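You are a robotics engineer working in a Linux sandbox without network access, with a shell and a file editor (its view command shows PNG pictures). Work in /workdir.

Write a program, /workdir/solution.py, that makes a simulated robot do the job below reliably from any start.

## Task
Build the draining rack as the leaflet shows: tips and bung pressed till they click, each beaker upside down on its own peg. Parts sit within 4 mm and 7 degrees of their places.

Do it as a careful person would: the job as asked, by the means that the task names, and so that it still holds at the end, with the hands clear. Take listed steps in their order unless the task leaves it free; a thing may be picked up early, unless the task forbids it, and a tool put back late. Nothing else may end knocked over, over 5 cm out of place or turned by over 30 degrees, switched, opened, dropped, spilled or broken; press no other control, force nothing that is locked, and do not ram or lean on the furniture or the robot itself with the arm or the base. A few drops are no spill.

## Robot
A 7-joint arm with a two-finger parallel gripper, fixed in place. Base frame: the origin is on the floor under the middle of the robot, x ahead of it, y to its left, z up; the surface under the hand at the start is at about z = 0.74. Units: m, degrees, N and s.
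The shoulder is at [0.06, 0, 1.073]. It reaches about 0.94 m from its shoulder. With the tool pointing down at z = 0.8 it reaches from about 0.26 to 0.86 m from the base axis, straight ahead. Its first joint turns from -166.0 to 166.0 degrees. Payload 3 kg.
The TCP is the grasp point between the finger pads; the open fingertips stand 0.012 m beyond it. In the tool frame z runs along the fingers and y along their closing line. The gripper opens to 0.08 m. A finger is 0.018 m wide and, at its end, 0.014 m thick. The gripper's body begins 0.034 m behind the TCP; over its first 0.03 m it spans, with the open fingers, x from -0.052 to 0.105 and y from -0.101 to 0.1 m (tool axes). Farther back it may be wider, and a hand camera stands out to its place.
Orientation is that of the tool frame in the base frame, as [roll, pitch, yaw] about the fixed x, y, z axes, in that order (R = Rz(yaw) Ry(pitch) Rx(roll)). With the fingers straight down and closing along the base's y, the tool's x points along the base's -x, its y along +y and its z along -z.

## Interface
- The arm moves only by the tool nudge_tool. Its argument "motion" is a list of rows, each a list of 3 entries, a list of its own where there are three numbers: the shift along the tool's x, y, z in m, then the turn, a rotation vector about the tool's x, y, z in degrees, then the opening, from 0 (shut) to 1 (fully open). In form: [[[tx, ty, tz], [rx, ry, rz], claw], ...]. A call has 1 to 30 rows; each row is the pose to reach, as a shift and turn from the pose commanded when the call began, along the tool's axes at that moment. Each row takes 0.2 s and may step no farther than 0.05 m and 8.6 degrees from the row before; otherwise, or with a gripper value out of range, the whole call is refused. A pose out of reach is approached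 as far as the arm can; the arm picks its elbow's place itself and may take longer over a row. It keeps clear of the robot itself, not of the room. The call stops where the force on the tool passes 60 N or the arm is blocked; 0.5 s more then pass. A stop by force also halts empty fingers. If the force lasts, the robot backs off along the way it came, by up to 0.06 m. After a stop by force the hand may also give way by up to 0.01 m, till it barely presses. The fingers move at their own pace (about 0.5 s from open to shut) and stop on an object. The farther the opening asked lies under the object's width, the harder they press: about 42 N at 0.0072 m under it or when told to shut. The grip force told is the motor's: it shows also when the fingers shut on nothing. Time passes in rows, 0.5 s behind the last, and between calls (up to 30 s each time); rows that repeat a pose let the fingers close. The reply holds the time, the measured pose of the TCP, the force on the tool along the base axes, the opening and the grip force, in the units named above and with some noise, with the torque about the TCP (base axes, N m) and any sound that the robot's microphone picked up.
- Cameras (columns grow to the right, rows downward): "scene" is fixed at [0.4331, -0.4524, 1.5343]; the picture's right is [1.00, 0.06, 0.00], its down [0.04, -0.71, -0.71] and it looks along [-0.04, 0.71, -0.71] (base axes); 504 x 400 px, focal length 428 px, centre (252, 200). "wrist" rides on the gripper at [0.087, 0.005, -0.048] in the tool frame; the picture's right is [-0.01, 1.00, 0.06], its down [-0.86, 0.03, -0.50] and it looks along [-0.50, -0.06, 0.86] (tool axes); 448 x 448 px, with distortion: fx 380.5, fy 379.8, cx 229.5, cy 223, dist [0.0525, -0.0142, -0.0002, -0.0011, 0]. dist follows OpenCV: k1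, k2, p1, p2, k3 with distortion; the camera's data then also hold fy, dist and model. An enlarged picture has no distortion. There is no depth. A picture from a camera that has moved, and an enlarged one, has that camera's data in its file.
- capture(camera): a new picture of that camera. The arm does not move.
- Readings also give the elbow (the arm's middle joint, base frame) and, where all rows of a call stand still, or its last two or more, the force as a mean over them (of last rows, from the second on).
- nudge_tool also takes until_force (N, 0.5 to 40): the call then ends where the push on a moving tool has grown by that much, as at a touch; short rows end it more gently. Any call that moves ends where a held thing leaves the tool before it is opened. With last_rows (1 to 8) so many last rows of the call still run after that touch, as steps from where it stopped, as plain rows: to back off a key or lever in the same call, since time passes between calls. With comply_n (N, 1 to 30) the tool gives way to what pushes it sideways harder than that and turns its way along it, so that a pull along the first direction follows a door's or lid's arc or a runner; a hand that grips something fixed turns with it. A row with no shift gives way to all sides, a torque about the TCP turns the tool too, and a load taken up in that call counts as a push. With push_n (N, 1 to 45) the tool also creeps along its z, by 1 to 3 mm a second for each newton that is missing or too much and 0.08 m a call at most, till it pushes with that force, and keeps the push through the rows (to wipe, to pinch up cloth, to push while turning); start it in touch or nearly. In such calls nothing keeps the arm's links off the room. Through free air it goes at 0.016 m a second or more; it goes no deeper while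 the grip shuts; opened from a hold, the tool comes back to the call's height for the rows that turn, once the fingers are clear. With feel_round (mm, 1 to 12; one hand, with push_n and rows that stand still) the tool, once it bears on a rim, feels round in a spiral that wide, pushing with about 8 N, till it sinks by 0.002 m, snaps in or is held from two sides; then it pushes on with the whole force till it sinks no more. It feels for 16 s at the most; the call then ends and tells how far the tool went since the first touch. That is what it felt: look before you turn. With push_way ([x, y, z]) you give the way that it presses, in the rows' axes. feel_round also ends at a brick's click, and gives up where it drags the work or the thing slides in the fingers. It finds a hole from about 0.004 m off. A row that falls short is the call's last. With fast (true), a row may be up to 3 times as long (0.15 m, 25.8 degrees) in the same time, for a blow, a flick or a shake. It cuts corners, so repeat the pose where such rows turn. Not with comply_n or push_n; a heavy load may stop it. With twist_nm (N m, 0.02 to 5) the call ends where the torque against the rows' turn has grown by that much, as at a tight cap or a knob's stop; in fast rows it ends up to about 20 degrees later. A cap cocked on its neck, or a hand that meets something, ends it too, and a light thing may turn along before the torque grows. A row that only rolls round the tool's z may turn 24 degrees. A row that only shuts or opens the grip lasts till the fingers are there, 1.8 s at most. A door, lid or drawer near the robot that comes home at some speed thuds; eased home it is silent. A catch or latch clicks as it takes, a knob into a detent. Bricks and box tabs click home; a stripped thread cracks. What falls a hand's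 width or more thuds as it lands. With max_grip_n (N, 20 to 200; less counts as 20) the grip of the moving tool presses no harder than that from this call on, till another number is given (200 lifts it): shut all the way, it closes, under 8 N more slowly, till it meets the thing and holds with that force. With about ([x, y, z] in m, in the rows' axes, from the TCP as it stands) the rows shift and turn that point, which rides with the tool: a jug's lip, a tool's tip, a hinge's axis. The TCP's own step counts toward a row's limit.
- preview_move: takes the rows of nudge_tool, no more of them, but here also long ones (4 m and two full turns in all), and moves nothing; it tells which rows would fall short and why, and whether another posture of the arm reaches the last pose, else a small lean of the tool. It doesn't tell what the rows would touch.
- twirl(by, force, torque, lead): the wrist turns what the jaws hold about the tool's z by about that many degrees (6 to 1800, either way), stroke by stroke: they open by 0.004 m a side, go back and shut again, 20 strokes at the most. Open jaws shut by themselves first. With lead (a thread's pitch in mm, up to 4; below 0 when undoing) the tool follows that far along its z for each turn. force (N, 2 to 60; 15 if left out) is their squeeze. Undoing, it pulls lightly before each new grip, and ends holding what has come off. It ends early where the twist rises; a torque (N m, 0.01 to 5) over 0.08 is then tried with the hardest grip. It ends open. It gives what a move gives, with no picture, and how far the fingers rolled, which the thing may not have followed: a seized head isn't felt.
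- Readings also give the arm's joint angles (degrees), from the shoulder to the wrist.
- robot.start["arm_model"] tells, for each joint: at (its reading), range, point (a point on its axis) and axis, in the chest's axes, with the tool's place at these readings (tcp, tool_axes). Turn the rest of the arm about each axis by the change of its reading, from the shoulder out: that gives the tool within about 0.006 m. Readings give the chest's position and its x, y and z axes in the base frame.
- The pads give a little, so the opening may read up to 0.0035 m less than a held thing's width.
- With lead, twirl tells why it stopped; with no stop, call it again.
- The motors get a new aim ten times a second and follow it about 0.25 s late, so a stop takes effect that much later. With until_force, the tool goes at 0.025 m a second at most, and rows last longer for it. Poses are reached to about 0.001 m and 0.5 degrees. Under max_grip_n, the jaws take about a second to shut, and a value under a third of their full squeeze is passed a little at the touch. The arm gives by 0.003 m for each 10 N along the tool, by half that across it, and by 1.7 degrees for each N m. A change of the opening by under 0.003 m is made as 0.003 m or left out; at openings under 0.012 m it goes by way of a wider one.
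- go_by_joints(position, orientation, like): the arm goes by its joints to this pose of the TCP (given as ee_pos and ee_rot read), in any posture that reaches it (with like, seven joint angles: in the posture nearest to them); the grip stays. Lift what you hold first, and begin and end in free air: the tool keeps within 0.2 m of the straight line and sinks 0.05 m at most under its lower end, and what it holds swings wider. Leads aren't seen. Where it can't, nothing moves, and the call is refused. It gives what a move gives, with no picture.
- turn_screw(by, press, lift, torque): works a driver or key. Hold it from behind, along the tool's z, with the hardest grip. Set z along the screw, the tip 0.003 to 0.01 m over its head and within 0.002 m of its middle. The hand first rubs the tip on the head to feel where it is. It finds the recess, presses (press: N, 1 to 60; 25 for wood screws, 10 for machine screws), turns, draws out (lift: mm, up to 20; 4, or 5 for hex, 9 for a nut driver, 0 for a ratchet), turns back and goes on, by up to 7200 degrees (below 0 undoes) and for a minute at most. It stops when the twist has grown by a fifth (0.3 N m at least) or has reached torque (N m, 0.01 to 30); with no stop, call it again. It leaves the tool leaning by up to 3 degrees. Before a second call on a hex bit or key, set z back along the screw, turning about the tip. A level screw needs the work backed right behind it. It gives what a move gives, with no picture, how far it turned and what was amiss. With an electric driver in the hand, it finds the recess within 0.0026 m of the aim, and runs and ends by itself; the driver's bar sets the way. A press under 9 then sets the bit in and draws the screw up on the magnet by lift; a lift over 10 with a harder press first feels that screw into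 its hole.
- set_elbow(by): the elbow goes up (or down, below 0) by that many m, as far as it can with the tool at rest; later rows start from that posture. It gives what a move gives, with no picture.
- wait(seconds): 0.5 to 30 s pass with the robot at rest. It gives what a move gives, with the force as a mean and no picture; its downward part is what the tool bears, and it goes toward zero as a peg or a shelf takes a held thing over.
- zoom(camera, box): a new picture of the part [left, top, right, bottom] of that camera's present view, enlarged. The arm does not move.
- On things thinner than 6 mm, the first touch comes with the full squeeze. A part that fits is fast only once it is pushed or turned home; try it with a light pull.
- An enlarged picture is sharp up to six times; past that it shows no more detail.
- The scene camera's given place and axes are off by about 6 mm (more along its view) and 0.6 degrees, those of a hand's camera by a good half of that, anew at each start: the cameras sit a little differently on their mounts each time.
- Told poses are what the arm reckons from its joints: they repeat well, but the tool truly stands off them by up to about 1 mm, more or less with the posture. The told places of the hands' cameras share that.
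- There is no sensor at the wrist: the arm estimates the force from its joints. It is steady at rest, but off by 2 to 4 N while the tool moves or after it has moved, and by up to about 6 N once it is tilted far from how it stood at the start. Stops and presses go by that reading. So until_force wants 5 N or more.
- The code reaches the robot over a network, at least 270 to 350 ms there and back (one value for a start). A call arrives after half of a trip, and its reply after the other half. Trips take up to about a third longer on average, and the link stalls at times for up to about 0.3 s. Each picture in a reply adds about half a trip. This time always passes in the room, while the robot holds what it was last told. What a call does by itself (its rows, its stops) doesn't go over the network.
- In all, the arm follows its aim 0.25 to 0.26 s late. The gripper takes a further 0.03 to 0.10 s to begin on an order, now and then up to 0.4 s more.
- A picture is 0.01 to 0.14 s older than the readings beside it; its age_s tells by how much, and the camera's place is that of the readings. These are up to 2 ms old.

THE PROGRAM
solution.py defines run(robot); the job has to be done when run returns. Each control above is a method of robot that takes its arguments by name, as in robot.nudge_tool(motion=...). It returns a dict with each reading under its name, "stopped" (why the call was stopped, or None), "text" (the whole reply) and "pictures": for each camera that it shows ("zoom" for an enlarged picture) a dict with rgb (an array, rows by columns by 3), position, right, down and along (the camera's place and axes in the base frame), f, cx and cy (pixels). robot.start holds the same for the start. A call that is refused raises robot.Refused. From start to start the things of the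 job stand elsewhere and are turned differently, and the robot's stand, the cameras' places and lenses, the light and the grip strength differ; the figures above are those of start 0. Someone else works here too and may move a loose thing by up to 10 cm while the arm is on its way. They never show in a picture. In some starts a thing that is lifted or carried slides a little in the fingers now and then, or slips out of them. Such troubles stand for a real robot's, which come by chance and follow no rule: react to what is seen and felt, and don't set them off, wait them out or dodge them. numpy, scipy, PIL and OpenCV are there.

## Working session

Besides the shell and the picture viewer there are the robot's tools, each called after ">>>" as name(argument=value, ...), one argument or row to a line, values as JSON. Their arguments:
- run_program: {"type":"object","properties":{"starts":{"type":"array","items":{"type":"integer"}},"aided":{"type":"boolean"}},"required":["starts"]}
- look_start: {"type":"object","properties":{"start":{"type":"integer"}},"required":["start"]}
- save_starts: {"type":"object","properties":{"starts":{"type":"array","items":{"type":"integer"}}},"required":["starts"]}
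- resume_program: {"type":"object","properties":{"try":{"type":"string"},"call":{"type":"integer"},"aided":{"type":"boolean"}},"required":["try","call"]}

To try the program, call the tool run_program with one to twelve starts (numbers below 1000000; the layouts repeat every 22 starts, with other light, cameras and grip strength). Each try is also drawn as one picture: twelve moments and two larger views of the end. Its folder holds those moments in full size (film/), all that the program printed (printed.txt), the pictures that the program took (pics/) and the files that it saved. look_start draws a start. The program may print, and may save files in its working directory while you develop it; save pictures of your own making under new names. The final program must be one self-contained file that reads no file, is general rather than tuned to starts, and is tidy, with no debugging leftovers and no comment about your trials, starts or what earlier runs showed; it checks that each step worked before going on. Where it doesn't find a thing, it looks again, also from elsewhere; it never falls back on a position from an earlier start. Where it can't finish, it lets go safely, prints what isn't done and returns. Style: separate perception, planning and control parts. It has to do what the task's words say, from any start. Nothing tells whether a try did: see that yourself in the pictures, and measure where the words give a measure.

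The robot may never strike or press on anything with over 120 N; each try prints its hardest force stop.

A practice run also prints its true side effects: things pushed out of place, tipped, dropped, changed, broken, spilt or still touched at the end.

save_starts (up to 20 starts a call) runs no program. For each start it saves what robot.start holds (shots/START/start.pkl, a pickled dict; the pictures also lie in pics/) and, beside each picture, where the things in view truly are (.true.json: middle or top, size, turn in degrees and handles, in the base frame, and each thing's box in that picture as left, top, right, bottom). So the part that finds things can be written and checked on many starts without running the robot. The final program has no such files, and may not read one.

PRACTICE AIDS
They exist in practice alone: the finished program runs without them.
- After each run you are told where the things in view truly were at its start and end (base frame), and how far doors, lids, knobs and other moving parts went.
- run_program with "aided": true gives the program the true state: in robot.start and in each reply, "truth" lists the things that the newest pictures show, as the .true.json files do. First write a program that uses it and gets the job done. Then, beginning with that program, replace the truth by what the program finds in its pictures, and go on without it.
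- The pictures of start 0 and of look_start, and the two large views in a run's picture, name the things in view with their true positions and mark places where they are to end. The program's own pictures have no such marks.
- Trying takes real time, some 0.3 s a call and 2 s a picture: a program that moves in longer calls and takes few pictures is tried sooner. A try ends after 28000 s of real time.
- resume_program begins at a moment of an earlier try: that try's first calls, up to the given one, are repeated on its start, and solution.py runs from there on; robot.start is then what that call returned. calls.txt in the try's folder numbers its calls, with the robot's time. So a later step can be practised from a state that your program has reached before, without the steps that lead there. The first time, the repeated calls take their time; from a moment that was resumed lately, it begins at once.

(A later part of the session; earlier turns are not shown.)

```bash
cd /workdir && cat src/10_geometry.py src/20_parts.py
```

```text
"""Builds the draining rack in the order of the leaflet.

Perception fits surface models of the parts to the edges in wrist-camera pictures. Planning picks
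a grasp that is clear of everything both where a part stands and where it has to go. Control
moves the arm and seats parts by feel. The job at the end ties them together and checks each step.
"""
import itertools
from dataclasses import dataclass, replace
from functools import cached_property

import cv2
import numpy as np
from scipy.optimize import least_squares, linear_sum_assignment
from scipy.spatial import ConvexHull, Delaunay, cKDTree
from scipy.spatial.transform import Rotation

# ======================================================================================
# Geometry
# ======================================================================================

MM = 1e-3
X, Y, Z = np.eye(3)
inverse = np.linalg.inv


def turn(vector):
    """Rotation matrix of a rotation vector in degrees."""
    return cv2.Rodrigues(np.radians(np.asarray(vector, float)))[0]


def turn_vector(rotation):
    return Rotation.from_matrix(rotation).as_rotvec(degrees=True)


def frame(position=(0, 0, 0), rotation=np.eye(3)):
    pose = np.eye(4)
    pose[:3, :3], pose[:3, 3] = rotation, position
    return pose


def apply(pose, points):
    return np.asarray(points) @ pose[:3, :3].T + pose[:3, 3]


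def shifted(pose, offset):
    return frame(offset) @ pose


def turned(pose, vector, pivot=None):
    """The pose turned by a rotation vector about a pivot, by default its own origin."""
    pivot = pose[:3, 3] if pivot is None else pivot
    return frame(pivot, turn(vector)) @ frame(-pivot) @ pose


def unit(vectors):
    return vectors / np.maximum(np.linalg.norm(vectors, axis=-1, keepdims=True), 1e-12)


def heading(vector):
    return np.degrees(np.arctan2(vector[1], vector[0]))


def toward(angle):
    return np.array([np.cos(np.radians(angle)), np.sin(np.radians(angle)), 0.0])


def wrapped(angle, period=360.0):
    return (angle + period / 2) % period - period / 2


def angle_between(a, b):
    return np.degrees(np.arccos(np.clip(unit(a) @ unit(b), -1, 1)))


def gap(a, b):
    """Distance of two points as seen from above."""
    return float(np.hypot(a[0] - b[0], a[1] - b[1]))


def between(a, b, share):
    return frame(a[:3, 3] + share * (b - a)[:3, 3], a[:3, :3] @ turn(share * turn_vector(a[:3, :3].T @ b[:3, :3])))


def difference(a, b):
    """Distance and angle between two poses."""
    return np.linalg.norm((a - b)[:3, 3]), np.linalg.norm(turn_vector(a[:3, :3].T @ b[:3, :3]))


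def gaps(points, point):
    return np.linalg.norm((np.asarray(points) - point)[..., :2], axis=-1)


def hubs(points, known, reach):
    """Further places such that each point is within reach of one of them, or of a known one."""
    left = [point for point in points if all(gap(point, place) > reach for place in known)]
    if not left:
        return []
    options = [(a + b) / 2 for a, b in itertools.combinations_with_replacement(left, 2)]
    place = max(options, key=lambda place: sum(2 - (d / reach) ** 2 for d in gaps(left, place) if d < reach))
    return [place, *hubs(left, [place], reach)]


def grid(centre, reach, step):
    """A level square of points round the centre."""
    x, y = np.meshgrid(*[np.arange(-reach, reach + step / 2, step)] * 2)
    return np.dstack([x, y, 0 * x]) + centre


class Piece:
    """A profile of (radius, height, shows as an edge), in mm, swept round a point or a rectangle."""

    def __init__(self, profile, core=(0, 0), at=(0, 0, 0), rotation=np.eye(3), facets=6):
        profile = np.array(profile, float)
        angles = np.concatenate([np.linspace(q, q + 1, facets + 1) for q in range(4)]) * np.pi / 2
        corners = np.repeat([(1, 1), (-1, 1), (-1, -1), (1, -1)], facets + 1, axis=0) * core
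        rims = corners + profile[:, None, :1] * np.c_[np.cos(angles), np.sin(angles)]
        rims[profile[:, 0] == 0] = 0
        grid = np.dstack([rims, np.repeat(profile[:, 1:2], len(angles), axis=1)])
        middles = (angles + np.append(angles[1:], 2 * np.pi)) / 2
        outward, upward = np.diff(profile[:, :2], axis=0).T[:, :, None]
        normals = np.dstack([upward * np.cos(middles), upward * np.sin(middles), -outward + 0 * middles])
        self.grid = (grid @ rotation.T + at) * MM
        self.normals = unit(normals) @ rotation.T
        self.sharp = profile[:, 2] > 0

    def faces(self):
        here, beside = self.grid, np.roll(self.grid, -1, axis=1)
        quads = np.stack([here[:-1], beside[:-1], beside[1:], here[1:]], axis=2).reshape(-1, 4, 3)
        real = np.linalg.norm(np.cross(quads[:, 2] - quads[:, 0], quads[:, 3] - quads[:, 1]), axis=1) > 1e-9
        return quads[real], self.normals.reshape(-1, 3)[real]

    def edges(self):
        """Rows of start, end, the normals of both neighbouring faces, and whether the edge is sharp."""
        padded = np.concatenate([self.normals[:1], self.normals, self.normals[-1:]])
        sharp = np.broadcast_to(self.sharp[:, None], self.grid.shape[:2])
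        around = np.dstack([self.grid, np.roll(self.grid, -1, axis=1), padded[:-1], padded[1:], sharp])
        along = np.dstack([self.grid[:-1], self.grid[1:], np.roll(self.normals, 1, axis=1), self.normals,
                           0 * sharp[1:]])
        return np.vstack([around.reshape(-1, 13), along.reshape(-1, 13)])


class Shape:
    """The surface of a rigid thing, with sample points on all lines that can show as edges."""

    def __init__(self, pieces, scale=1.0, spacing=1.5):
        quads, self.normals = (np.concatenate(part) for part in zip(*(p.faces() for p in pieces)))
        self.quads = scale * quads
        edges = np.vstack([p.edges() for p in pieces])
        spans = edges[:, 3:6] - edges[:, :3]
        lengths = np.linalg.norm(spans, axis=1)
        marks = np.arange(spacing * MM / 2, lengths.sum(), spacing * MM)
        index = np.searchsorted(np.cumsum(lengths), marks)
        share = (np.cumsum(lengths)[index] - marks) / lengths[index]
        self.points = scale * (edges[index, 3:6] - share[:, None] * spans[index])
        self.tangents = unit(spans[index])
        self.sides = np.stack([edges[index, 6:9], edges[index, 9:12]])
        self.side_heights = (self.sides * self.points).sum(axis=2)
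        self.sharp = edges[index, 12] > 0
        self.low, self.high = self.quads.min(axis=(0, 1)), self.quads.max(axis=(0, 1))
        self.middle, self.radius = (self.low + self.high) / 2, np.linalg.norm(self.high - self.low) / 2
        self.skin, self.skin_normals = self.surface(300)
        self.usual_outline = len(self.outline(np.array([0.1, 0.1, 0.3]))[0])

    @cached_property
    def hull(self):
        return ConvexHull(self.quads.reshape(-1, 3))

    @cached_property
    def corners(self):
        return self.hull.points[self.hull.vertices]

    @cached_property
    def cloud(self):
        """Surface points about a millimetre apart."""
        return np.float32(self.surface(min(int(2 * self.hull.area / MM ** 2), 150000))[0])

    def resting(self, rotation):
        """The pose with this rotation that has the middle over the origin and the lowest point level with it."""
        x, y, _ = rotation @ self.middle
        return frame((-x, -y, -(self.corners @ rotation[2]).min()), rotation)

    def encloses(self, points, margin=0.0):
        """Which of the points lie within the convex hull."""
        return np.all(points @ self.hull.equations[:, :3].T + self.hull.equations[:, 3] < margin, axis=1)

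    def hides(self, eye, points):
        """Which of the points this surface hides from the eye, all in the shape's own frame."""
        corners, rays = self.quads - eye, points - eye
        heights = np.einsum("ij,ij->i", corners[:, 0], self.normals)
        front = heights < 0
        fences = unit(np.cross(np.roll(corners[front], -1, axis=1), corners[front]))
        inside = np.ones((len(points), front.sum()), bool)
        for side in range(4):
            inside &= rays @ fences[:, side].T >= -1e-9
        ray, quad = np.nonzero(inside)
        behind = np.einsum("ij,ij->i", rays[ray], self.normals[front][quad]) - heights[front][quad]
        hidden = np.zeros(len(points), bool)
        hidden[ray[behind < -0.15 * MM]] = True
        return hidden

    def outline(self, eye, most=None):
        """Points and tangents of the edges seen from the eye."""
        left, right = self.sides @ eye > self.side_heights
        index = np.flatnonzero((left != right) | (self.sharp & left))
        if most and len(index) > most:
            index = index[np.arange(most) * len(index) // most]
        index = index[~self.hides(eye, self.points[index])]
        return self.points[index], self.tangents[index]

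    def surface(self, count):
        """Points spread evenly over the surface, with their normals."""
        random = np.random.default_rng(0)
        triangles = np.concatenate([self.quads[:, [0, 1, 2]], self.quads[:, [0, 2, 3]]])
        areas = np.linalg.norm(np.cross(*(triangles[:, k] - triangles[:, 0] for k in (1, 2))), axis=1)
        index = np.searchsorted(np.cumsum(areas), (np.arange(count) + 0.5) / count * areas.sum())
        points = np.einsum("ij,ijk->ik", random.dirichlet(np.ones(3), count), triangles[index])
        return points, np.tile(self.normals, (2, 1))[index]


# ======================================================================================
# The parts, in mm at nominal size, with z up from each part's foot
# ======================================================================================

PEG_SOCKETS = [(x, 46) for x in (-117, -39, 39, 117)]
HOOP_SOCKETS = [(x, y) for x in (-142, -105, -68) for y in (-16, -72)]
PANEL_DISCS = [(x, 62) for x in (-44.4, -14.8, 14.8, 44.4)]
PLATE_TOP, PEG_PIVOT, PEG_PLAY = 16, 24, 3.5
LEAFLET_SLOPE, LEAFLET_FOOT = 60, 5 * MM


def rounded(radius, height, fillet, sharp=0):
    """Profile of a rounded upper corner and the flat top inside it."""
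    return [(radius, height - fillet, 0), (radius - 0.29 * fillet, height - 0.29 * fillet, sharp),
            (radius - fillet + 0.01, height, 0), (0, height, 0)]


def socket(at, outer, top, bore, chamfer, **form):
    profile = [(outer, PLATE_TOP, 0), (outer, top, 1), (bore + chamfer, top, 0), (bore, top - chamfer, 1),
               (bore, PLATE_TOP, 0)]
    return Piece(profile, at=(*at, 0), **form)


def stripe(radius, core, at, facets=1):
    return Piece([(radius, 0, 1), (0, 0, 0)], core, at, facets=facets)


def wire(path, radius):
    """Round rods from corner to corner of a path in the y-z plane."""
    return [Piece([(radius, 0, 0), (radius, np.hypot(y1 - y0, z1 - z0), 0)], at=(0, y0, z0), facets=4,
                  rotation=turn(-X * heading((z1 - z0, y1 - y0))))
            for (y0, z0), (y1, z1) in zip(path, path[1:])]


RACK = [
    Piece([(3, 0, 0), *rounded(3, PLATE_TOP, 3)], core=(157, 87), facets=2),
    *(socket(at, 9.83, 31.8, 4.86, 0.8) for at in PEG_SOCKETS),
    *(socket(at, 7.86, 29.9, 3.54, 1.7) for at in HOOP_SOCKETS),
    socket((-12, -44), 33.3, 29.9, 28.75, 1.8, facets=10),
    socket((78, -44), 4.1, 24, 0.1, 1.5, core=(42.7, 28.7), facets=1),
    socket((143, -44), 10.35, 24.7, 5.33, 0.8),
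    *(stripe(0.94, (149.5, 0), (0, y, 16.35)) for y in (-80.15, -4.5, 2.7, 9.9, 74.8))]
PANEL = [stripe(0.1, (60.7, 34.2), (0, 44.8, 0.05)), *(stripe(8.5, (0, 0), (*at, 0.1), 4) for at in PANEL_DISCS)]
LEAFLET = [stripe(0.1, (210, 148.5), (-126.2, 148.5, 0)), *PANEL]
DISH = [Piece([(0, 0, 0), (1.5, 0, 0), (3, 1.8, 0), (3, 24.1, 1), (0.4, 24.1, 1), (0.4, 3, 0), (0, 3, 0)],
              core=(38.9, 24.9), facets=2)]
BUNG = [Piece([(0, 0, 0), (3.6, 0, 0), (5.1, 1.5, 0), (5.1, 6.3, 0), (8.9, 6.3, 0), (10.44, 7.8, 0),
               (10.44, 22.2, 0), (9.07, 23.65, 1), (0, 23.65, 0)])]
GRATE = [
    Piece([(0, 0, 0), (0.01, 0, 0), (1, 1, 0), *rounded(1, 7.7, 1, 1)], core=(36.6, 22.3), facets=1),
    Piece([(2.5, 7.7, 0), *rounded(2.5, 36, 2.5)], core=(3.3, 10), facets=2),
    *(stripe(1.88, (0, 15.4), (side * (11.67 + 9 * k), 0, 8.35), 2) for side in (1, -1) for k in range(3))]
HOOP = [
    Piece([(0, 78.9, 0), (0.01, 78.9, 0), (1.8, 79.6, 0), (2.5, 81.4, 0), *rounded(2.5, 91.9, 2.5)],
          core=(3.5, 12.5), facets=2),
    *wire([(-28, 0), (-28, 75), (-26.3, 80.6), (-22.6, 83.9), (-18, 85), (18, 85), (22.6, 83.9), (26.3, 80.6),
           (28, 75), (28, 0)], 2.95)]
POT = [Piece([(0, 0, 0), (26, 0, 0), (27.8, 1.8, 0), (27.8, 79.7, 1), (25.9, 79.7, 1), (25.9, 3, 0), (0, 3, 0)],
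             facets=10)]
INSERT = [Piece([(0, 0, 0), (22, 0, 0), (23.8, 2, 0), (23.8, 7.1, 1), (3.8, 7.1, 0), (3.8, 84.8, 0), (5.85, 84.8, 0),
                 (7.85, 86.8, 0), (7.85, 101.2, 0), (5.9, 103.2, 0), (0, 103.2, 0)], facets=8)]
PEG = [Piece([(0, 0, 0), (3, 0, 0), (4.5, 1.5, 0), (4.5, 15.3, 0), (9.47, 15.3, 0), (9.47, 18.7, 0), (6.6, 21, 0),
              (6.6, 90.3, 1), (4.55, 90.3, 0), (4.55, 97.7, 0), (3.4, 99.2, 1), (0, 99.2, 0)])]
TIP = [Piece([(0, 9, 0), (4.9, 9, 0), (4.9, 0, 1), (10.05, 0, 1), *rounded(10.05, 13.6, 1, 1)])]
BEAKER = [Piece([(0, 64.4, 0), (21.7, 64.4, 0), (25.8, 0, 1), (27.75, 0, 1), *rounded(23.7, 67.7, 2, 1)], facets=10)]


@dataclass(frozen=True)
class Hold:
    """Where the TCP goes on a part, the width between the pads, and the turn of their closing line from y.

    In an endwise hold they close along z instead.
    """
    at: tuple
    width: float
    yaw: float = 0
    cost: float = 0
    endwise: bool = False


@dataclass(frozen=True, eq=False)
class Kind:
    """A kind of part: its looks, its seats on the rack, how deep it goes into them, and how it is handled.

    Holds are for the upright part. Falls are its turns about x and y when it has fallen over, pinches are
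    where it can be gripped then, and rights is the tilt from which it stands up by itself.
    """
    name: str
    tint: str
    pieces: list
    seats: list
    depth: float
    holds: list
    falls: list
    pinches: list
    rights: float = 0
    round: bool = True
    squeeze: float = 200
    pressed: bool = False
    clicks: bool = False
    scale: float = 1.0

    @cached_property
    def shape(self):
        return Shape(self.pieces, self.scale)

    @property
    def stands(self):
        return self.rights > 0

    @property
    def small(self):
        return self.shape.radius < 25 * MM

    @property
    def wobbles(self):
        """Pegs have some play in their sockets, and what is on them leans along."""
        return self.seats[0][:2] in PEG_SOCKETS

    @property
    def mm(self):
        return self.scale * MM


PARTS = [
    Kind("dish", "pale", DISH, [(78, -44, 16)], depth=8, round=False, squeeze=25,
         holds=[*(Hold((x, 0, 25), 55.8, 0, abs(x) / 20) for x in (0, 14, 28)),
                *(Hold((40.6, y, 25), 2.6, 90, 2 + abs(y) / 20) for y in (0, -12, 12)),
                *(Hold((x, 26.6, 25), 2.6, 0, 2 + abs(x) / 20) for x in (0, -26, 26))],
         falls=[(0, 90), (90, 0), (0, 180)], rights=40,
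         pinches=[Hold((30, 0, 12), 55.8), Hold((0, 0, 12), 55.8), Hold((40.6, 17, 18), 2.6, 90, 2),
                  Hold((40.6, -17, 18), 2.6, 90, 2)]),
    Kind("bung", "dark", BUNG, [(143, -44, 18)], depth=6.3, pressed=True, clicks=True,
         holds=[Hold((0, 0, 25), 20.9), Hold((0, 0, 28), 20.9, cost=2)],
         falls=[(0, 90), (0, 180)], rights=3,
         pinches=[*(Hold((0, 0, z), 20.9) for z in (12, 16, 20)), Hold((0, 0, 11.8), 23.65, cost=1, endwise=True)]),
    Kind("grate", "teal", GRATE, [(78, -44, 19.8)], depth=21, round=False,
         holds=[Hold((0, 0, 36), 11.6, 90), Hold((0, 0, 37), 25, 0, 1), Hold((0, 7, 38), 11.6, 90, 2),
                Hold((0, 0, 40), 11.6, 90, 2), Hold((4, 0, 40), 25, 0, 3)],
         falls=[(111, 0), (0, 138)], rights=52,
         pinches=[Hold((26, 0, 4), 46.6), Hold((0, 0, 4), 46.6), Hold((0, 4, 28), 11.6, 90)]),
    Kind("hoop", "grey", HOOP, [(x, -44, 16) for x in (-142, -105, -68)], depth=14, round=False, pressed=True,
         holds=[Hold((0, 0, 86), 12, 90), Hold((0, 0, 92), 12, 90, 1), Hold((0, 0, 72), 61.9, 0, 6)],
         falls=[(0, 88), (0, 180)],
         pinches=[*(Hold((0, 0, z), 61.9) for z in (68, 40, 12)), *(Hold((0, 28, z), 5.9, cost=3) for z in (62, 14)),
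                  Hold((0, 0, 85.4), 13, cost=2, endwise=True)]),
    Kind("pot", "grey", POT, [(-12, -44, 16.5)], depth=14, squeeze=25,
         holds=[Hold((0, 0, 72), 55.6), Hold((0, 0, 78), 55.6, cost=1), Hold((5, 0, 74), 55.6, cost=4)],
         falls=[(0, 90), (0, 180)], rights=16, pinches=[Hold((0, 0, z), 55.6) for z in (12, 40, 68)]),
    Kind("insert", "teal", INSERT, [(-12, -44, 20.8)], depth=77,
         holds=[Hold((0, 0, 96), 15.7), Hold((0, 0, 101), 15.7, cost=1)],
         falls=[(0, 99.6)], rights=20,
         pinches=[Hold((0, 0, 94), 15.7), *(Hold((0, 0, z), 7.6, cost=1) for z in (66, 44, 22)),
                  Hold((18, 0, 3.55), 7.1, cost=2, endwise=True)]),
    Kind("peg", "pale", PEG, [(*at, 17.2) for at in PEG_SOCKETS], depth=15.3, pressed=True,
         holds=[Hold((0, 0, 83), 13.2), Hold((0, 0, 90), 13.2, cost=1)],
         falls=[(0, 92.3)], pinches=[*(Hold((0, 0, z), 13.2) for z in (82, 62, 36)), Hold((0, 0, 17), 18.9, cost=3)]),
    Kind("tip", "teal", TIP, [(*at, 108) for at in PEG_SOCKETS], depth=9, pressed=True, clicks=True,
         holds=[Hold((0, 0, 15), 20.1), Hold((0, 0, 17.5), 20.1, cost=1), Hold((3.5, 0, 15), 20.1, cost=2.5),
                Hold((0, 0, 20), 20.1, cost=3), Hold((0, 0, 22), 20.1, cost=7)],
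         falls=[(0, 90), (0, 180)], rights=36,
         pinches=[*(Hold((0, 0, z), 20.1) for z in (4, 9)), Hold((7, 0, 6.8), 13.6, cost=1, endwise=True)]),
    Kind("beaker", "vivid", BEAKER, [(*at, 57.2) for at in PEG_SOCKETS], depth=64.4, squeeze=20,
         holds=[Hold((0, 0, 58), 50), Hold((0, 0, 66), 49, cost=1), Hold((5, 0, 64), 49, cost=4)],
         falls=[(0, 93.5), (0, 180)], rights=16,
         pinches=[Hold((0, 0, 54), 49.5), Hold((0, 0, 33), 52), Hold((0, 0, 12), 54.5),
                  Hold((20, 0, 33.85), 67.7, cost=2, endwise=True)])]
```

```bash
cd /workdir && cat src/30_vision.py
```

```text
# ======================================================================================
# Perception: pictures and model fitting
# ======================================================================================

DIRECTIONS = 8


@dataclass(eq=False)
class Thing:
    """Quality is the share of its outline that met edges; sightings count how often all of it was in view."""
    shape: Shape
    pose: np.ndarray
    kind: Kind = None
    quality: float = 0.0
    sightings: float = 0.0
    hue: float = 0.0

    @property
    def middle(self):
        return apply(self.pose, self.shape.middle)

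    @property
    def top(self):
        return apply(self.pose, self.shape.high * Z)

    @property
    def corners(self):
        return apply(self.pose, self.shape.corners)

    @property
    def tilt(self):
        return angle_between(self.pose[:3, 2], Z)

    @property
    def fallen(self):
        return bool(self.tilt > 35)

    @property
    def evidence(self):
        """Compares poses of one thing, in favour of the one that accounts for more edges."""
        return self.quality * np.sqrt(self.sightings)

    def moved(self, motion):
        return replace(self, pose=motion @ self.pose)

    def overlaps(self, other):
        return np.linalg.norm(self.middle - other.middle) < self.shape.radius + other.shape.radius and any(
            a.shape.encloses(apply(inverse(a.pose) @ b.pose, b.shape.skin), 0.5 * MM).mean() > 0.25
            for a, b in ((self, other), (other, self)))


def tool_pose(reading):
    return frame(reading["ee_pos"], Rotation.from_euler("xyz", reading["ee_rot"], degrees=True).as_matrix())


def camera_pose(picture):
    axes = np.array([picture["right"], picture["down"], picture["along"]]).T
    return frame(picture["position"], Rotation.from_matrix(axes).as_matrix())


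def direction_number(angle):
    return np.rint(angle * DIRECTIONS / 180).astype(int) % DIRECTIONS


def tones(rgb):
    """Log brightness and two colour differences, which don't depend on the exposure."""
    mix = np.float32([(1 / 3, 1 / 3, 1 / 3), (0.707, -0.707, 0), (0.408, 0.408, -0.816)])
    return np.log(np.float32(rgb) + 8) @ mix.T


class Camera:
    """What has been learnt about the wrist camera: the error of its mount and its colour cast."""

    def __init__(self, start):
        self.told = inverse(tool_pose(start)) @ camera_pose(start["pictures"]["wrist"])
        self.error = np.eye(4)
        self.cast = np.zeros(2)

    @property
    def in_tool(self):
        return self.told @ self.error

    def learn_cast(self, views):
        self.cast = np.median([np.median(tones(view.rgb[view.clear][::7]), axis=0)[1:] for view in views], axis=0)


class View:
    """One undistorted picture of the wrist camera."""

    def __init__(self, picture, camera, opening):
        self.rgb, self.camera, self.opening = np.asarray(picture["rgb"]), camera, opening
        self.f, self.centre = picture["f"], np.array([picture["cx"], picture["cy"]]) - 0.5
        self.told, self.size = camera_pose(picture), np.array(self.rgb.shape[1::-1])
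        self.explained = np.zeros(self.rgb.shape[:2], np.uint8)
        if "dist" in picture:
            lens, ideal = (np.array([(self.f, 0, self.centre[0]), (0, fy, self.centre[1]), (0, 0, 1)])
                           for fy in (picture["fy"], self.f))
            maps = cv2.initUndistortRectifyMap(lens, np.float64(picture["dist"]), None, ideal, self.size, cv2.CV_32FC1)
            self.rgb = cv2.remap(self.rgb, *maps, cv2.INTER_CUBIC, borderMode=cv2.BORDER_REPLICATE)

    @property
    def pose(self):
        return self.told @ self.camera.error

    @property
    def tool(self):
        return self.told @ inverse(self.camera.told)

    def pixels(self, local):
        return self.centre + self.f * local[..., :2] / np.maximum(local[..., 2:], 1e-3)

    def project(self, points):
        return self.pixels(apply(inverse(self.pose), points))

    def sample(self, layer, pixels):
        columns, rows = np.moveaxis(np.clip(np.rint(pixels), 0, self.size - 1).astype(int), -1, 0)
        return layer[rows, columns]

    @cached_property
    def clear(self):
        """Which pixels are away from the border and not covered by the fingers."""
        mask = np.zeros(self.rgb.shape[:2], np.uint8)
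        mask[6:-6, 6:-6] = 1
        for side, (low, high) in itertools.product((1, -1), [((-10.5, -1, -14), (10.5, 16, 13.5)),
                                                             ((-12, 5, -14), (12, 20, -6)),
                                                             ((-13, 6, -34), (13, 28, -14))]):
            corners = (np.array(list(itertools.product(*zip(low, high)))) * MM + Y * self.opening / 2) * (1, side, 1)
            pixels = self.pixels(apply(inverse(self.camera.in_tool), corners))
            cv2.fillConvexPoly(mask, cv2.convexHull(np.int32(pixels)), 0)
        return mask > 0

    def without(self, held):
        """Masks what the fingers hold, given in the tool frame; returns the view."""
        mask = np.uint8(self.clear)
        for quad in self.project(apply(self.tool @ held.pose, held.shape.quads)):
            cv2.fillConvexPoly(mask, np.int32(quad.clip(-9999, 9999)), 0)
        self.clear = cv2.erode(mask, np.ones((3, 3))) > 0
        return self

    def explain(self, things):
        """Marks the edges of the things that are known, with one bit for each direction."""
        layers = np.zeros((*self.clear.shape, DIRECTIONS), np.uint8)
        for thing in things:
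            others = [other for other in things if other is not thing]
            _, pixels, normals, _ = outline(thing.shape, self, inverse(self.pose) @ thing.pose, others)
            columns, rows = np.rint(pixels).astype(int).T
            for slack in -12, 0, 12:
                layers[rows, columns, direction_number(heading(normals.T) + slack)] = 1
        self.explained = np.packbits(cv2.dilate(layers, np.ones((3, 3))), axis=2, bitorder="little")[:, :, 0]

    def shows(self, pixels):
        return self.sample(self.clear, pixels)

    def colours(self):
        """Tones with the picture's own brightness and the camera's cast taken out."""
        colours = tones(cv2.GaussianBlur(self.rgb, (0, 0), 1.0))
        return colours - np.float32([np.median(colours[::4, ::4, 0]), *self.camera.cast])

    @cached_property
    def tints(self):
        light, red, yellow = cv2.split(self.colours())
        strength, hue = cv2.cartToPolar(red, yellow, angleInDegrees=True)
        return {"pale": (strength < 0.12) & (light > -0.3), "grey": strength < 0.17,
                "dark": (strength < 0.17) & (light < -0.3), "vivid": strength > 0.11,
                "teal": (strength > 0.14) & (hue > 175) & (hue < 232)}

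    @cached_property
    def slopes(self):
        """Gradients of brightness and colour along both picture axes, in 1/64 of the picture's grain."""
        logs = np.log(np.float32(self.rgb) + 40)
        red, green, blue = cv2.split(cv2.GaussianBlur(logs, (0, 0), 1.2))
        layers = cv2.merge([cv2.GaussianBlur(logs.mean(axis=2), (0, 0), 0.9),
                            1.5 * (red - green), 1.5 * (blue - (red + green) / 2)])
        slopes = [cv2.Scharr(layers, cv2.CV_32F, *order, scale=1 / 32) for order in ((1, 0), (0, 1))]
        grain = max(np.median(np.linalg.norm(slopes[0][::3, ::3], axis=2)), 0.002)
        return [np.int16(slope * (64 / grain)) for slope in slopes]

    def edge_peaks(self, pixels, normals, reach):
        """Along each normal: where edges cross it, how distinct they are (0 to 1) and how strong."""
        offsets = np.arange(-np.ceil(reach) - 1, np.ceil(reach) + 2)
        spots = np.float32(pixels[:, None] + offsets[:, None] * normals[:, None])
        right, down = (cv2.remap(slope, spots, None, cv2.INTER_LINEAR) / np.float32(64) for slope in self.slopes)
        nx, ny = np.float32(normals.T[:, :, None, None])
        across = ((right * nx + down * ny) ** 2).sum(axis=2)
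        aligned = (across / ((right ** 2 + down ** 2).sum(axis=2) + 1e-9))[:, 1:-1]
        strength = np.sqrt(across)
        before, here, after = strength[:, :-2], strength[:, 1:-1], strength[:, 2:]
        peak = (here > before) & (here >= after)
        places = offsets[1:-1] + peak * 0.5 * (before - after) / np.minimum(before - 2 * here + after, -1e-6)
        return places, peak * here ** 3 / (here ** 3 + 2.5 ** 3) * aligned ** 3, here

    def edge_near(self, pixels, normals, width):
        places, distinct, _ = self.edge_peaks(pixels, normals, 4)
        return (distinct * np.exp(-0.5 * (places / width) ** 2)).max(axis=1)

    def edge_maps(self, tint=None):
        """One layer for each direction, high near unexplained edges of that direction that border on the tint."""
        right, down = (np.float32(slope) / 64 for slope in self.slopes)
        xx, xy, yy = (np.einsum("ijk,ijk->ij", a, b) for a, b in ((right, right), (right, down), (down, down)))
        block = np.ones((3, 3), np.uint8)
        allowed = self.clear * (cv2.dilate(np.uint8(self.tints[tint]), block, iterations=2) if tint else np.uint8(1))
        layers = []
        for number in range(DIRECTIONS):
            c, s, _ = np.float32(toward(180 * number / DIRECTIONS))
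            across = c * c * xx + 2 * c * s * xy + s * s * yy
            distinct = across / (across + 4 ** 2) * (across / (xx + yy + 1e-6)) ** 2 * allowed
            distinct[self.explained >> number & 1 > 0] *= 0.3
            layers.append(cv2.blur(cv2.dilate(distinct, block), (3, 3)) - 0.7 * cv2.blur(distinct, (25, 25)))
        return np.int8(100 * np.stack(layers))


def hidden_by(things, eye, points):
    """Which of the points are hidden from the eye behind one of the things."""
    hidden = np.zeros(len(points), bool)
    rays = unit(points - eye)
    for thing in things:
        to_middle = thing.middle - eye
        near = ~hidden & (to_middle @ to_middle - (rays @ to_middle) ** 2 < thing.shape.radius ** 2)
        if near.any():
            to_thing = inverse(thing.pose)
            hidden[near] = thing.shape.hides(apply(to_thing, eye), apply(to_thing, points[near]))
    return hidden


def outline(shape, view, to_camera, others=()):
    """The shape's visible edge points, with their pixels, edge normals and pixels per mm."""
    points, tangents = shape.outline(inverse(to_camera)[:3, 3])
    local = apply(to_camera, points)
    pixels = view.pixels(local)
    normals = unit(view.pixels(apply(to_camera, points + 1e-4 * tangents)) - pixels)[:, ::-1] * (1, -1)
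    seen = view.shows(pixels)
    seen[seen] = ~hidden_by(others, view.pose[:3, 3], apply(view.pose, local[seen]))
    return points[seen], pixels[seen], normals[seen], view.f * MM / local[seen, 2]


def fit(shape, views, to_camera, spread, reaches, others=(), start=None):
    """Pulls a shape's outline onto the edges in the views, looking less far (mm) in each round.

    to_camera(x, view) places the shape for the parameters x, which are expected within spread of
    zero. Returns them, the share of the outline that lies on edges, and the number of its points.
    """
    spread = np.float64(spread)
    x = np.zeros(len(spread)) if start is None else start
    for reach in reaches:
        tracks = []
        for view in views:
            points, pixels, normals, scale = outline(shape, view, to_camera(x, view), others)
            if len(points) >= 5:
                moved = [view.pixels(apply(to_camera(x + step, view), points)) for step in np.diag(spread * 1e-3)]
                slopes = ((np.array(moved) - pixels) * normals).sum(axis=2).T * 1e3
                tracks.append((slopes, scale, *view.edge_peaks(pixels, normals, max(reach * scale.max(), 3))))
        if not tracks:
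            return x, 0.0, 0
        move = np.zeros(len(x))
        for blur in reach * np.array([0.5, 0.5, 0.4, 0.3, 0.25, 0.2]):
            matrix, vector, found = np.eye(len(x)), -x / spread, []
            for slopes, scale, places, distinct, strength in tracks:
                width = np.maximum(blur * scale, 0.8)
                near = distinct * np.exp(-0.5 * ((places - (slopes @ move)[:, None]) / width[:, None]) ** 2)
                pull = near * np.sqrt(strength)
                aims = (pull * places).sum(axis=1) / (pull.sum(axis=1) + 1e-12)
                found.append(near.max(axis=1))
                weights = found[-1] / (found[-1] + 0.3) / (2 * width) ** 2
                matrix = matrix + slopes.T @ (weights[:, None] * slopes)
                vector = vector + slopes.T @ (weights * aims)
            move = np.linalg.solve(matrix, vector)
        x = x + move * spread
    found = np.concatenate(found)
    return x, found.mean(), len(found)


def views_of(thing, views):
    """Those views in whose field the thing may lie."""
    def in_field(view):
        local = apply(inverse(view.pose), thing.middle)
        margin = view.f * thing.shape.radius / max(local[2], 0.02)
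        return np.all(np.abs(view.pixels(local) - view.size / 2) < view.size / 2 + margin)
    return [view for view in views if in_field(view)]


def refined(thing, views, others=(), spread=(4, 4, 3, 1, 1, 4), reaches=(5, 2.5, 1.2), axes=None):
    """The thing at the nearby pose that fits the views best; spread is in mm along and degrees about the axes."""
    axes = frame(thing.middle) if axes is None else axes

    def pose(x):
        return axes @ frame(x[:3] * MM, turn(x[3:])) @ inverse(axes) @ thing.pose
    x, quality, count = fit(thing.shape, views_of(thing, views), lambda x, view: inverse(view.pose) @ pose(x),
                            spread, reaches, [other for other in others if other is not thing])
    return replace(thing, pose=pose(x), quality=quality, sightings=count / thing.shape.usual_outline)


def own_edges(thing, views, others=()):
    """The share of the outline that lies on edges.

    Rare directions count more; lines that run on past the thing, or that belong to known things, count less.
    """
    total = weight = 0.0
    for view in views_of(thing, views):
        _, pixels, normals, _ = outline(thing.shape, view, inverse(view.pose) @ thing.pose, others)
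        if len(pixels) >= 5:
            tangents = normals[:, ::-1] * (1, -1)
            past = tangents * (np.ptp(pixels @ tangents.T, axis=0)[:, None] + 6)
            runs_on = np.maximum(*(view.edge_near(pixels + side * past, normals, 2.5) for side in (1, -1)))
            known = view.sample(view.explained, pixels) >> direction_number(heading(normals.T)) & 1
            usual = normals.T @ normals / len(normals) + 0.1 * np.eye(2)
            rarity = np.einsum("ij,jk,ik->i", normals, inverse(usual), normals) ** 2
            total += rarity @ (view.edge_near(pixels, normals, 0.8) * (1 - 0.7 * runs_on) * (1 - known))
            weight += rarity @ (1 - 0.6 * known)
    return total / max(weight, 1)


def surface_pixels(thing, view, others=()):
    """Pixels at which the view shows the thing's surface."""
    eye = view.pose[:3, 3]
    points, normals = apply(thing.pose, thing.shape.skin), thing.shape.skin_normals @ thing.pose[:3, :3].T
    points = points[np.einsum("ij,ij->i", unit(eye - points), normals) > 0.3]
    pixels = view.project(points[~hidden_by([thing, *others], eye, points)])
    return pixels[view.shows(pixels)]


def tinted_share(thing, views, others=()):
    hits = [view.sample(view.tints[thing.kind.tint], surface_pixels(thing, view, others))
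            for view in views_of(thing, views)]
    return sum(map(np.sum, hits)) / max(sum(map(len, hits)), 1)


def mean_hue(thing, views, others=()):
    colours = [view.sample(view.colours(), surface_pixels(thing, view, others)) for view in views_of(thing, views)]
    return heading(np.median(np.concatenate(colours)[:, 1:], axis=0))


def candidates(shape, tint, views, spots, rests, count, tile=0.08):
    """Tries each rest pose on each spot; returns the poses whose outlines meet the most edges."""
    maps = [view.edge_maps(tint) for view in views]
    busy, seen = np.zeros((2, len(spots)))
    for view, layers in zip(views, maps):
        pixels = view.project(spots + np.mean([apply(rest, shape.middle) for rest in rests], axis=0))
        window = int(2 * shape.radius * view.f / (view.pose[2, 3] - spots[0, 2])) + 1
        edges = cv2.boxFilter(np.float32(layers.max(axis=0) > 45), -1, (window, window), normalize=False)
        busy += view.shows(pixels) & (view.sample(edges, pixels) > 2 * window)
        seen += view.shows(pixels)
    spots = spots[busy > 0.6 * seen]
    _, tiles = np.unique(spots[:, :2] // tile, axis=0, return_inverse=True)
    best, choice = np.zeros(len(spots)), np.zeros(len(spots), int)
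    for members in (np.flatnonzero(tiles == k) for k in np.unique(tiles)):
        centre = spots[members].mean(axis=0)
        column = np.concatenate([spots[members[::7]], spots[members[::7]] + shape.high * Z])
        shares = np.array([view.shows(view.project(column)).mean() for view in views])
        chosen = [k for k in np.argsort(-shares)[:4] if shares[k] > 0.2]
        for number, rest in enumerate(rests):
            total, weight = np.zeros((2, len(members)))
            for view, layers in ((views[k], maps[k]) for k in chosen):
                to_camera = inverse(view.pose) @ shifted(rest, centre)
                points, tangents = shape.outline(inverse(to_camera)[:3, 3], 48)
                local = apply(to_camera, points)
                along = view.pixels(apply(to_camera, points + 1e-4 * tangents)) - view.pixels(local)
                layer = direction_number(heading(along.T) + 90)
                lens = np.array([(view.f, 0, view.centre[0] + 0.5), (0, view.f, view.centre[1] + 0.5), Z])
                offsets = lens @ ((spots[members] - centre) @ view.pose[:3, :3]).T
                u, v, depth = np.float32(lens @ local.T)[:, :, None] + np.float32(offsets)[:, None]
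                columns, rows = (np.int32(np.clip(a / depth, 0, n - 1)) for a, n in zip((u, v), view.size.tolist()))
                shown = view.clear[rows, columns]
                total += (layers[layer[:, None], rows, columns] * shown).sum(axis=0) / 100 / (len(points) + 1)
                weight += shown.sum(axis=0) / (len(points) + 1)
            score = total / (weight + 0.5)
            better = score > best[members]
            best[members[better]], choice[members[better]] = score[better], number
    poses = []
    while len(poses) < count and best.max(initial=0) > 0.15:
        k = best.argmax()
        poses.append(shifted(rests[choice[k]], spots[k]))
        best[np.linalg.norm(spots - spots[k], axis=1) < 10 * MM] = 0
    return poses


def spot_rack(view, level):
    """The rack's pose and scale from the pattern of its dark holes, with the holes that were seen."""
    eye, way = view.pose[:3, 3], view.pose[:3, 2]
    plane = grid(eye + way * (level + 30 * MM - eye[2]) / way[2], 0.35, MM)
    pixels = np.float32(view.project(plane))
    light = cv2.GaussianBlur(cv2.remap(tones(view.rgb)[:, :, 0], pixels, None, cv2.INTER_LINEAR), (0, 0), 0.7)
    ring = np.uint8(np.abs(np.linalg.norm(grid(np.zeros(3), 7, 1), axis=2) - 6.7) < 0.5)
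    depth = cv2.GaussianBlur(cv2.erode(light, ring) - light, (0, 0), 1.0) * view.shows(pixels)
    peaks = (depth == cv2.dilate(depth, np.ones((13, 13)))) & (depth > 0.17)
    darkest = np.argsort(-depth[peaks])[:40]
    blobs, pixels, depth = (layer[peaks][darkest] for layer in (plane @ (1, 1j, 0), pixels, depth))
    holes = np.array([(*at, 31) for at in PEG_SOCKETS] + [(*at, 29) for at in HOOP_SOCKETS] + [(143, -44, 24)]) * MM
    pattern = holes @ (1, 1j, 0)
    best, result = 0, None
    for a, b in ((0, 3), (1, 3), (5, 2), (9, 1), (9, 0), (4, 1)):
        similarities = (blobs[None] - blobs[:, None]) / (pattern[b] - pattern[a])
        for i, j in np.argwhere(np.abs(np.abs(similarities) - 1) < 0.15):
            misses = np.abs((blobs[i] + similarities[i, j] * (pattern - pattern[a]))[:, None] - blobs)
            met = misses.min(axis=1) < 4 * MM
            score = depth[misses.argmin(axis=1)[met]].sum()
            if met.sum() >= 7 and score > best:
                origin = blobs[i] - similarities[i, j] * pattern[a]
                pose = frame((origin.real, origin.imag, level), turn(Z * np.angle(similarities[i, j], deg=True)))
                best, result = score, (pose, holes[met], pixels[misses.argmin(axis=1)[met]])
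    return result


def calibrate(camera, views, level):
    """Finds the rack, the size of the kit and the camera's mounting error together; None if it can't."""
    sightings = [(view, *found) for view in views if (found := spot_rack(view, level))]
    if len(sightings) < 2:
        return None

    def rack_pose(x):
        return sightings[0][1] @ frame(x[:3] * MM, turn(Z * x[3]))

    def error(x):
        return frame(x[5:8] * MM, turn(x[8:]))

    def to_camera(x, view):
        return inverse(view.told @ error(x)) @ rack_pose(x) @ np.diag([1 + x[4]] * 3 + [1])

    def misses(x):
        return np.concatenate([x / spread] + [(view.pixels(apply(to_camera(x, view), holes)) - pixels).ravel()
                                              for view, _, holes, pixels in sightings])
    spread = np.array([20, 20, 20, 3, 0.06, 4, 4, 4, 0.4, 0.4, 0.4])
    x = least_squares(misses, np.zeros(11), loss="soft_l1", x_scale=spread).x
    x, quality, _ = fit(Shape(RACK, spacing=2.5), views, to_camera, spread, (4, 2.5, 1.5, 1.2), start=x)
    if quality < 0.45:
        return None
    camera.error = error(x)
    return Thing(Shape(RACK, 1 + x[4], 2.5), rack_pose(x)), 1 + x[4]
```

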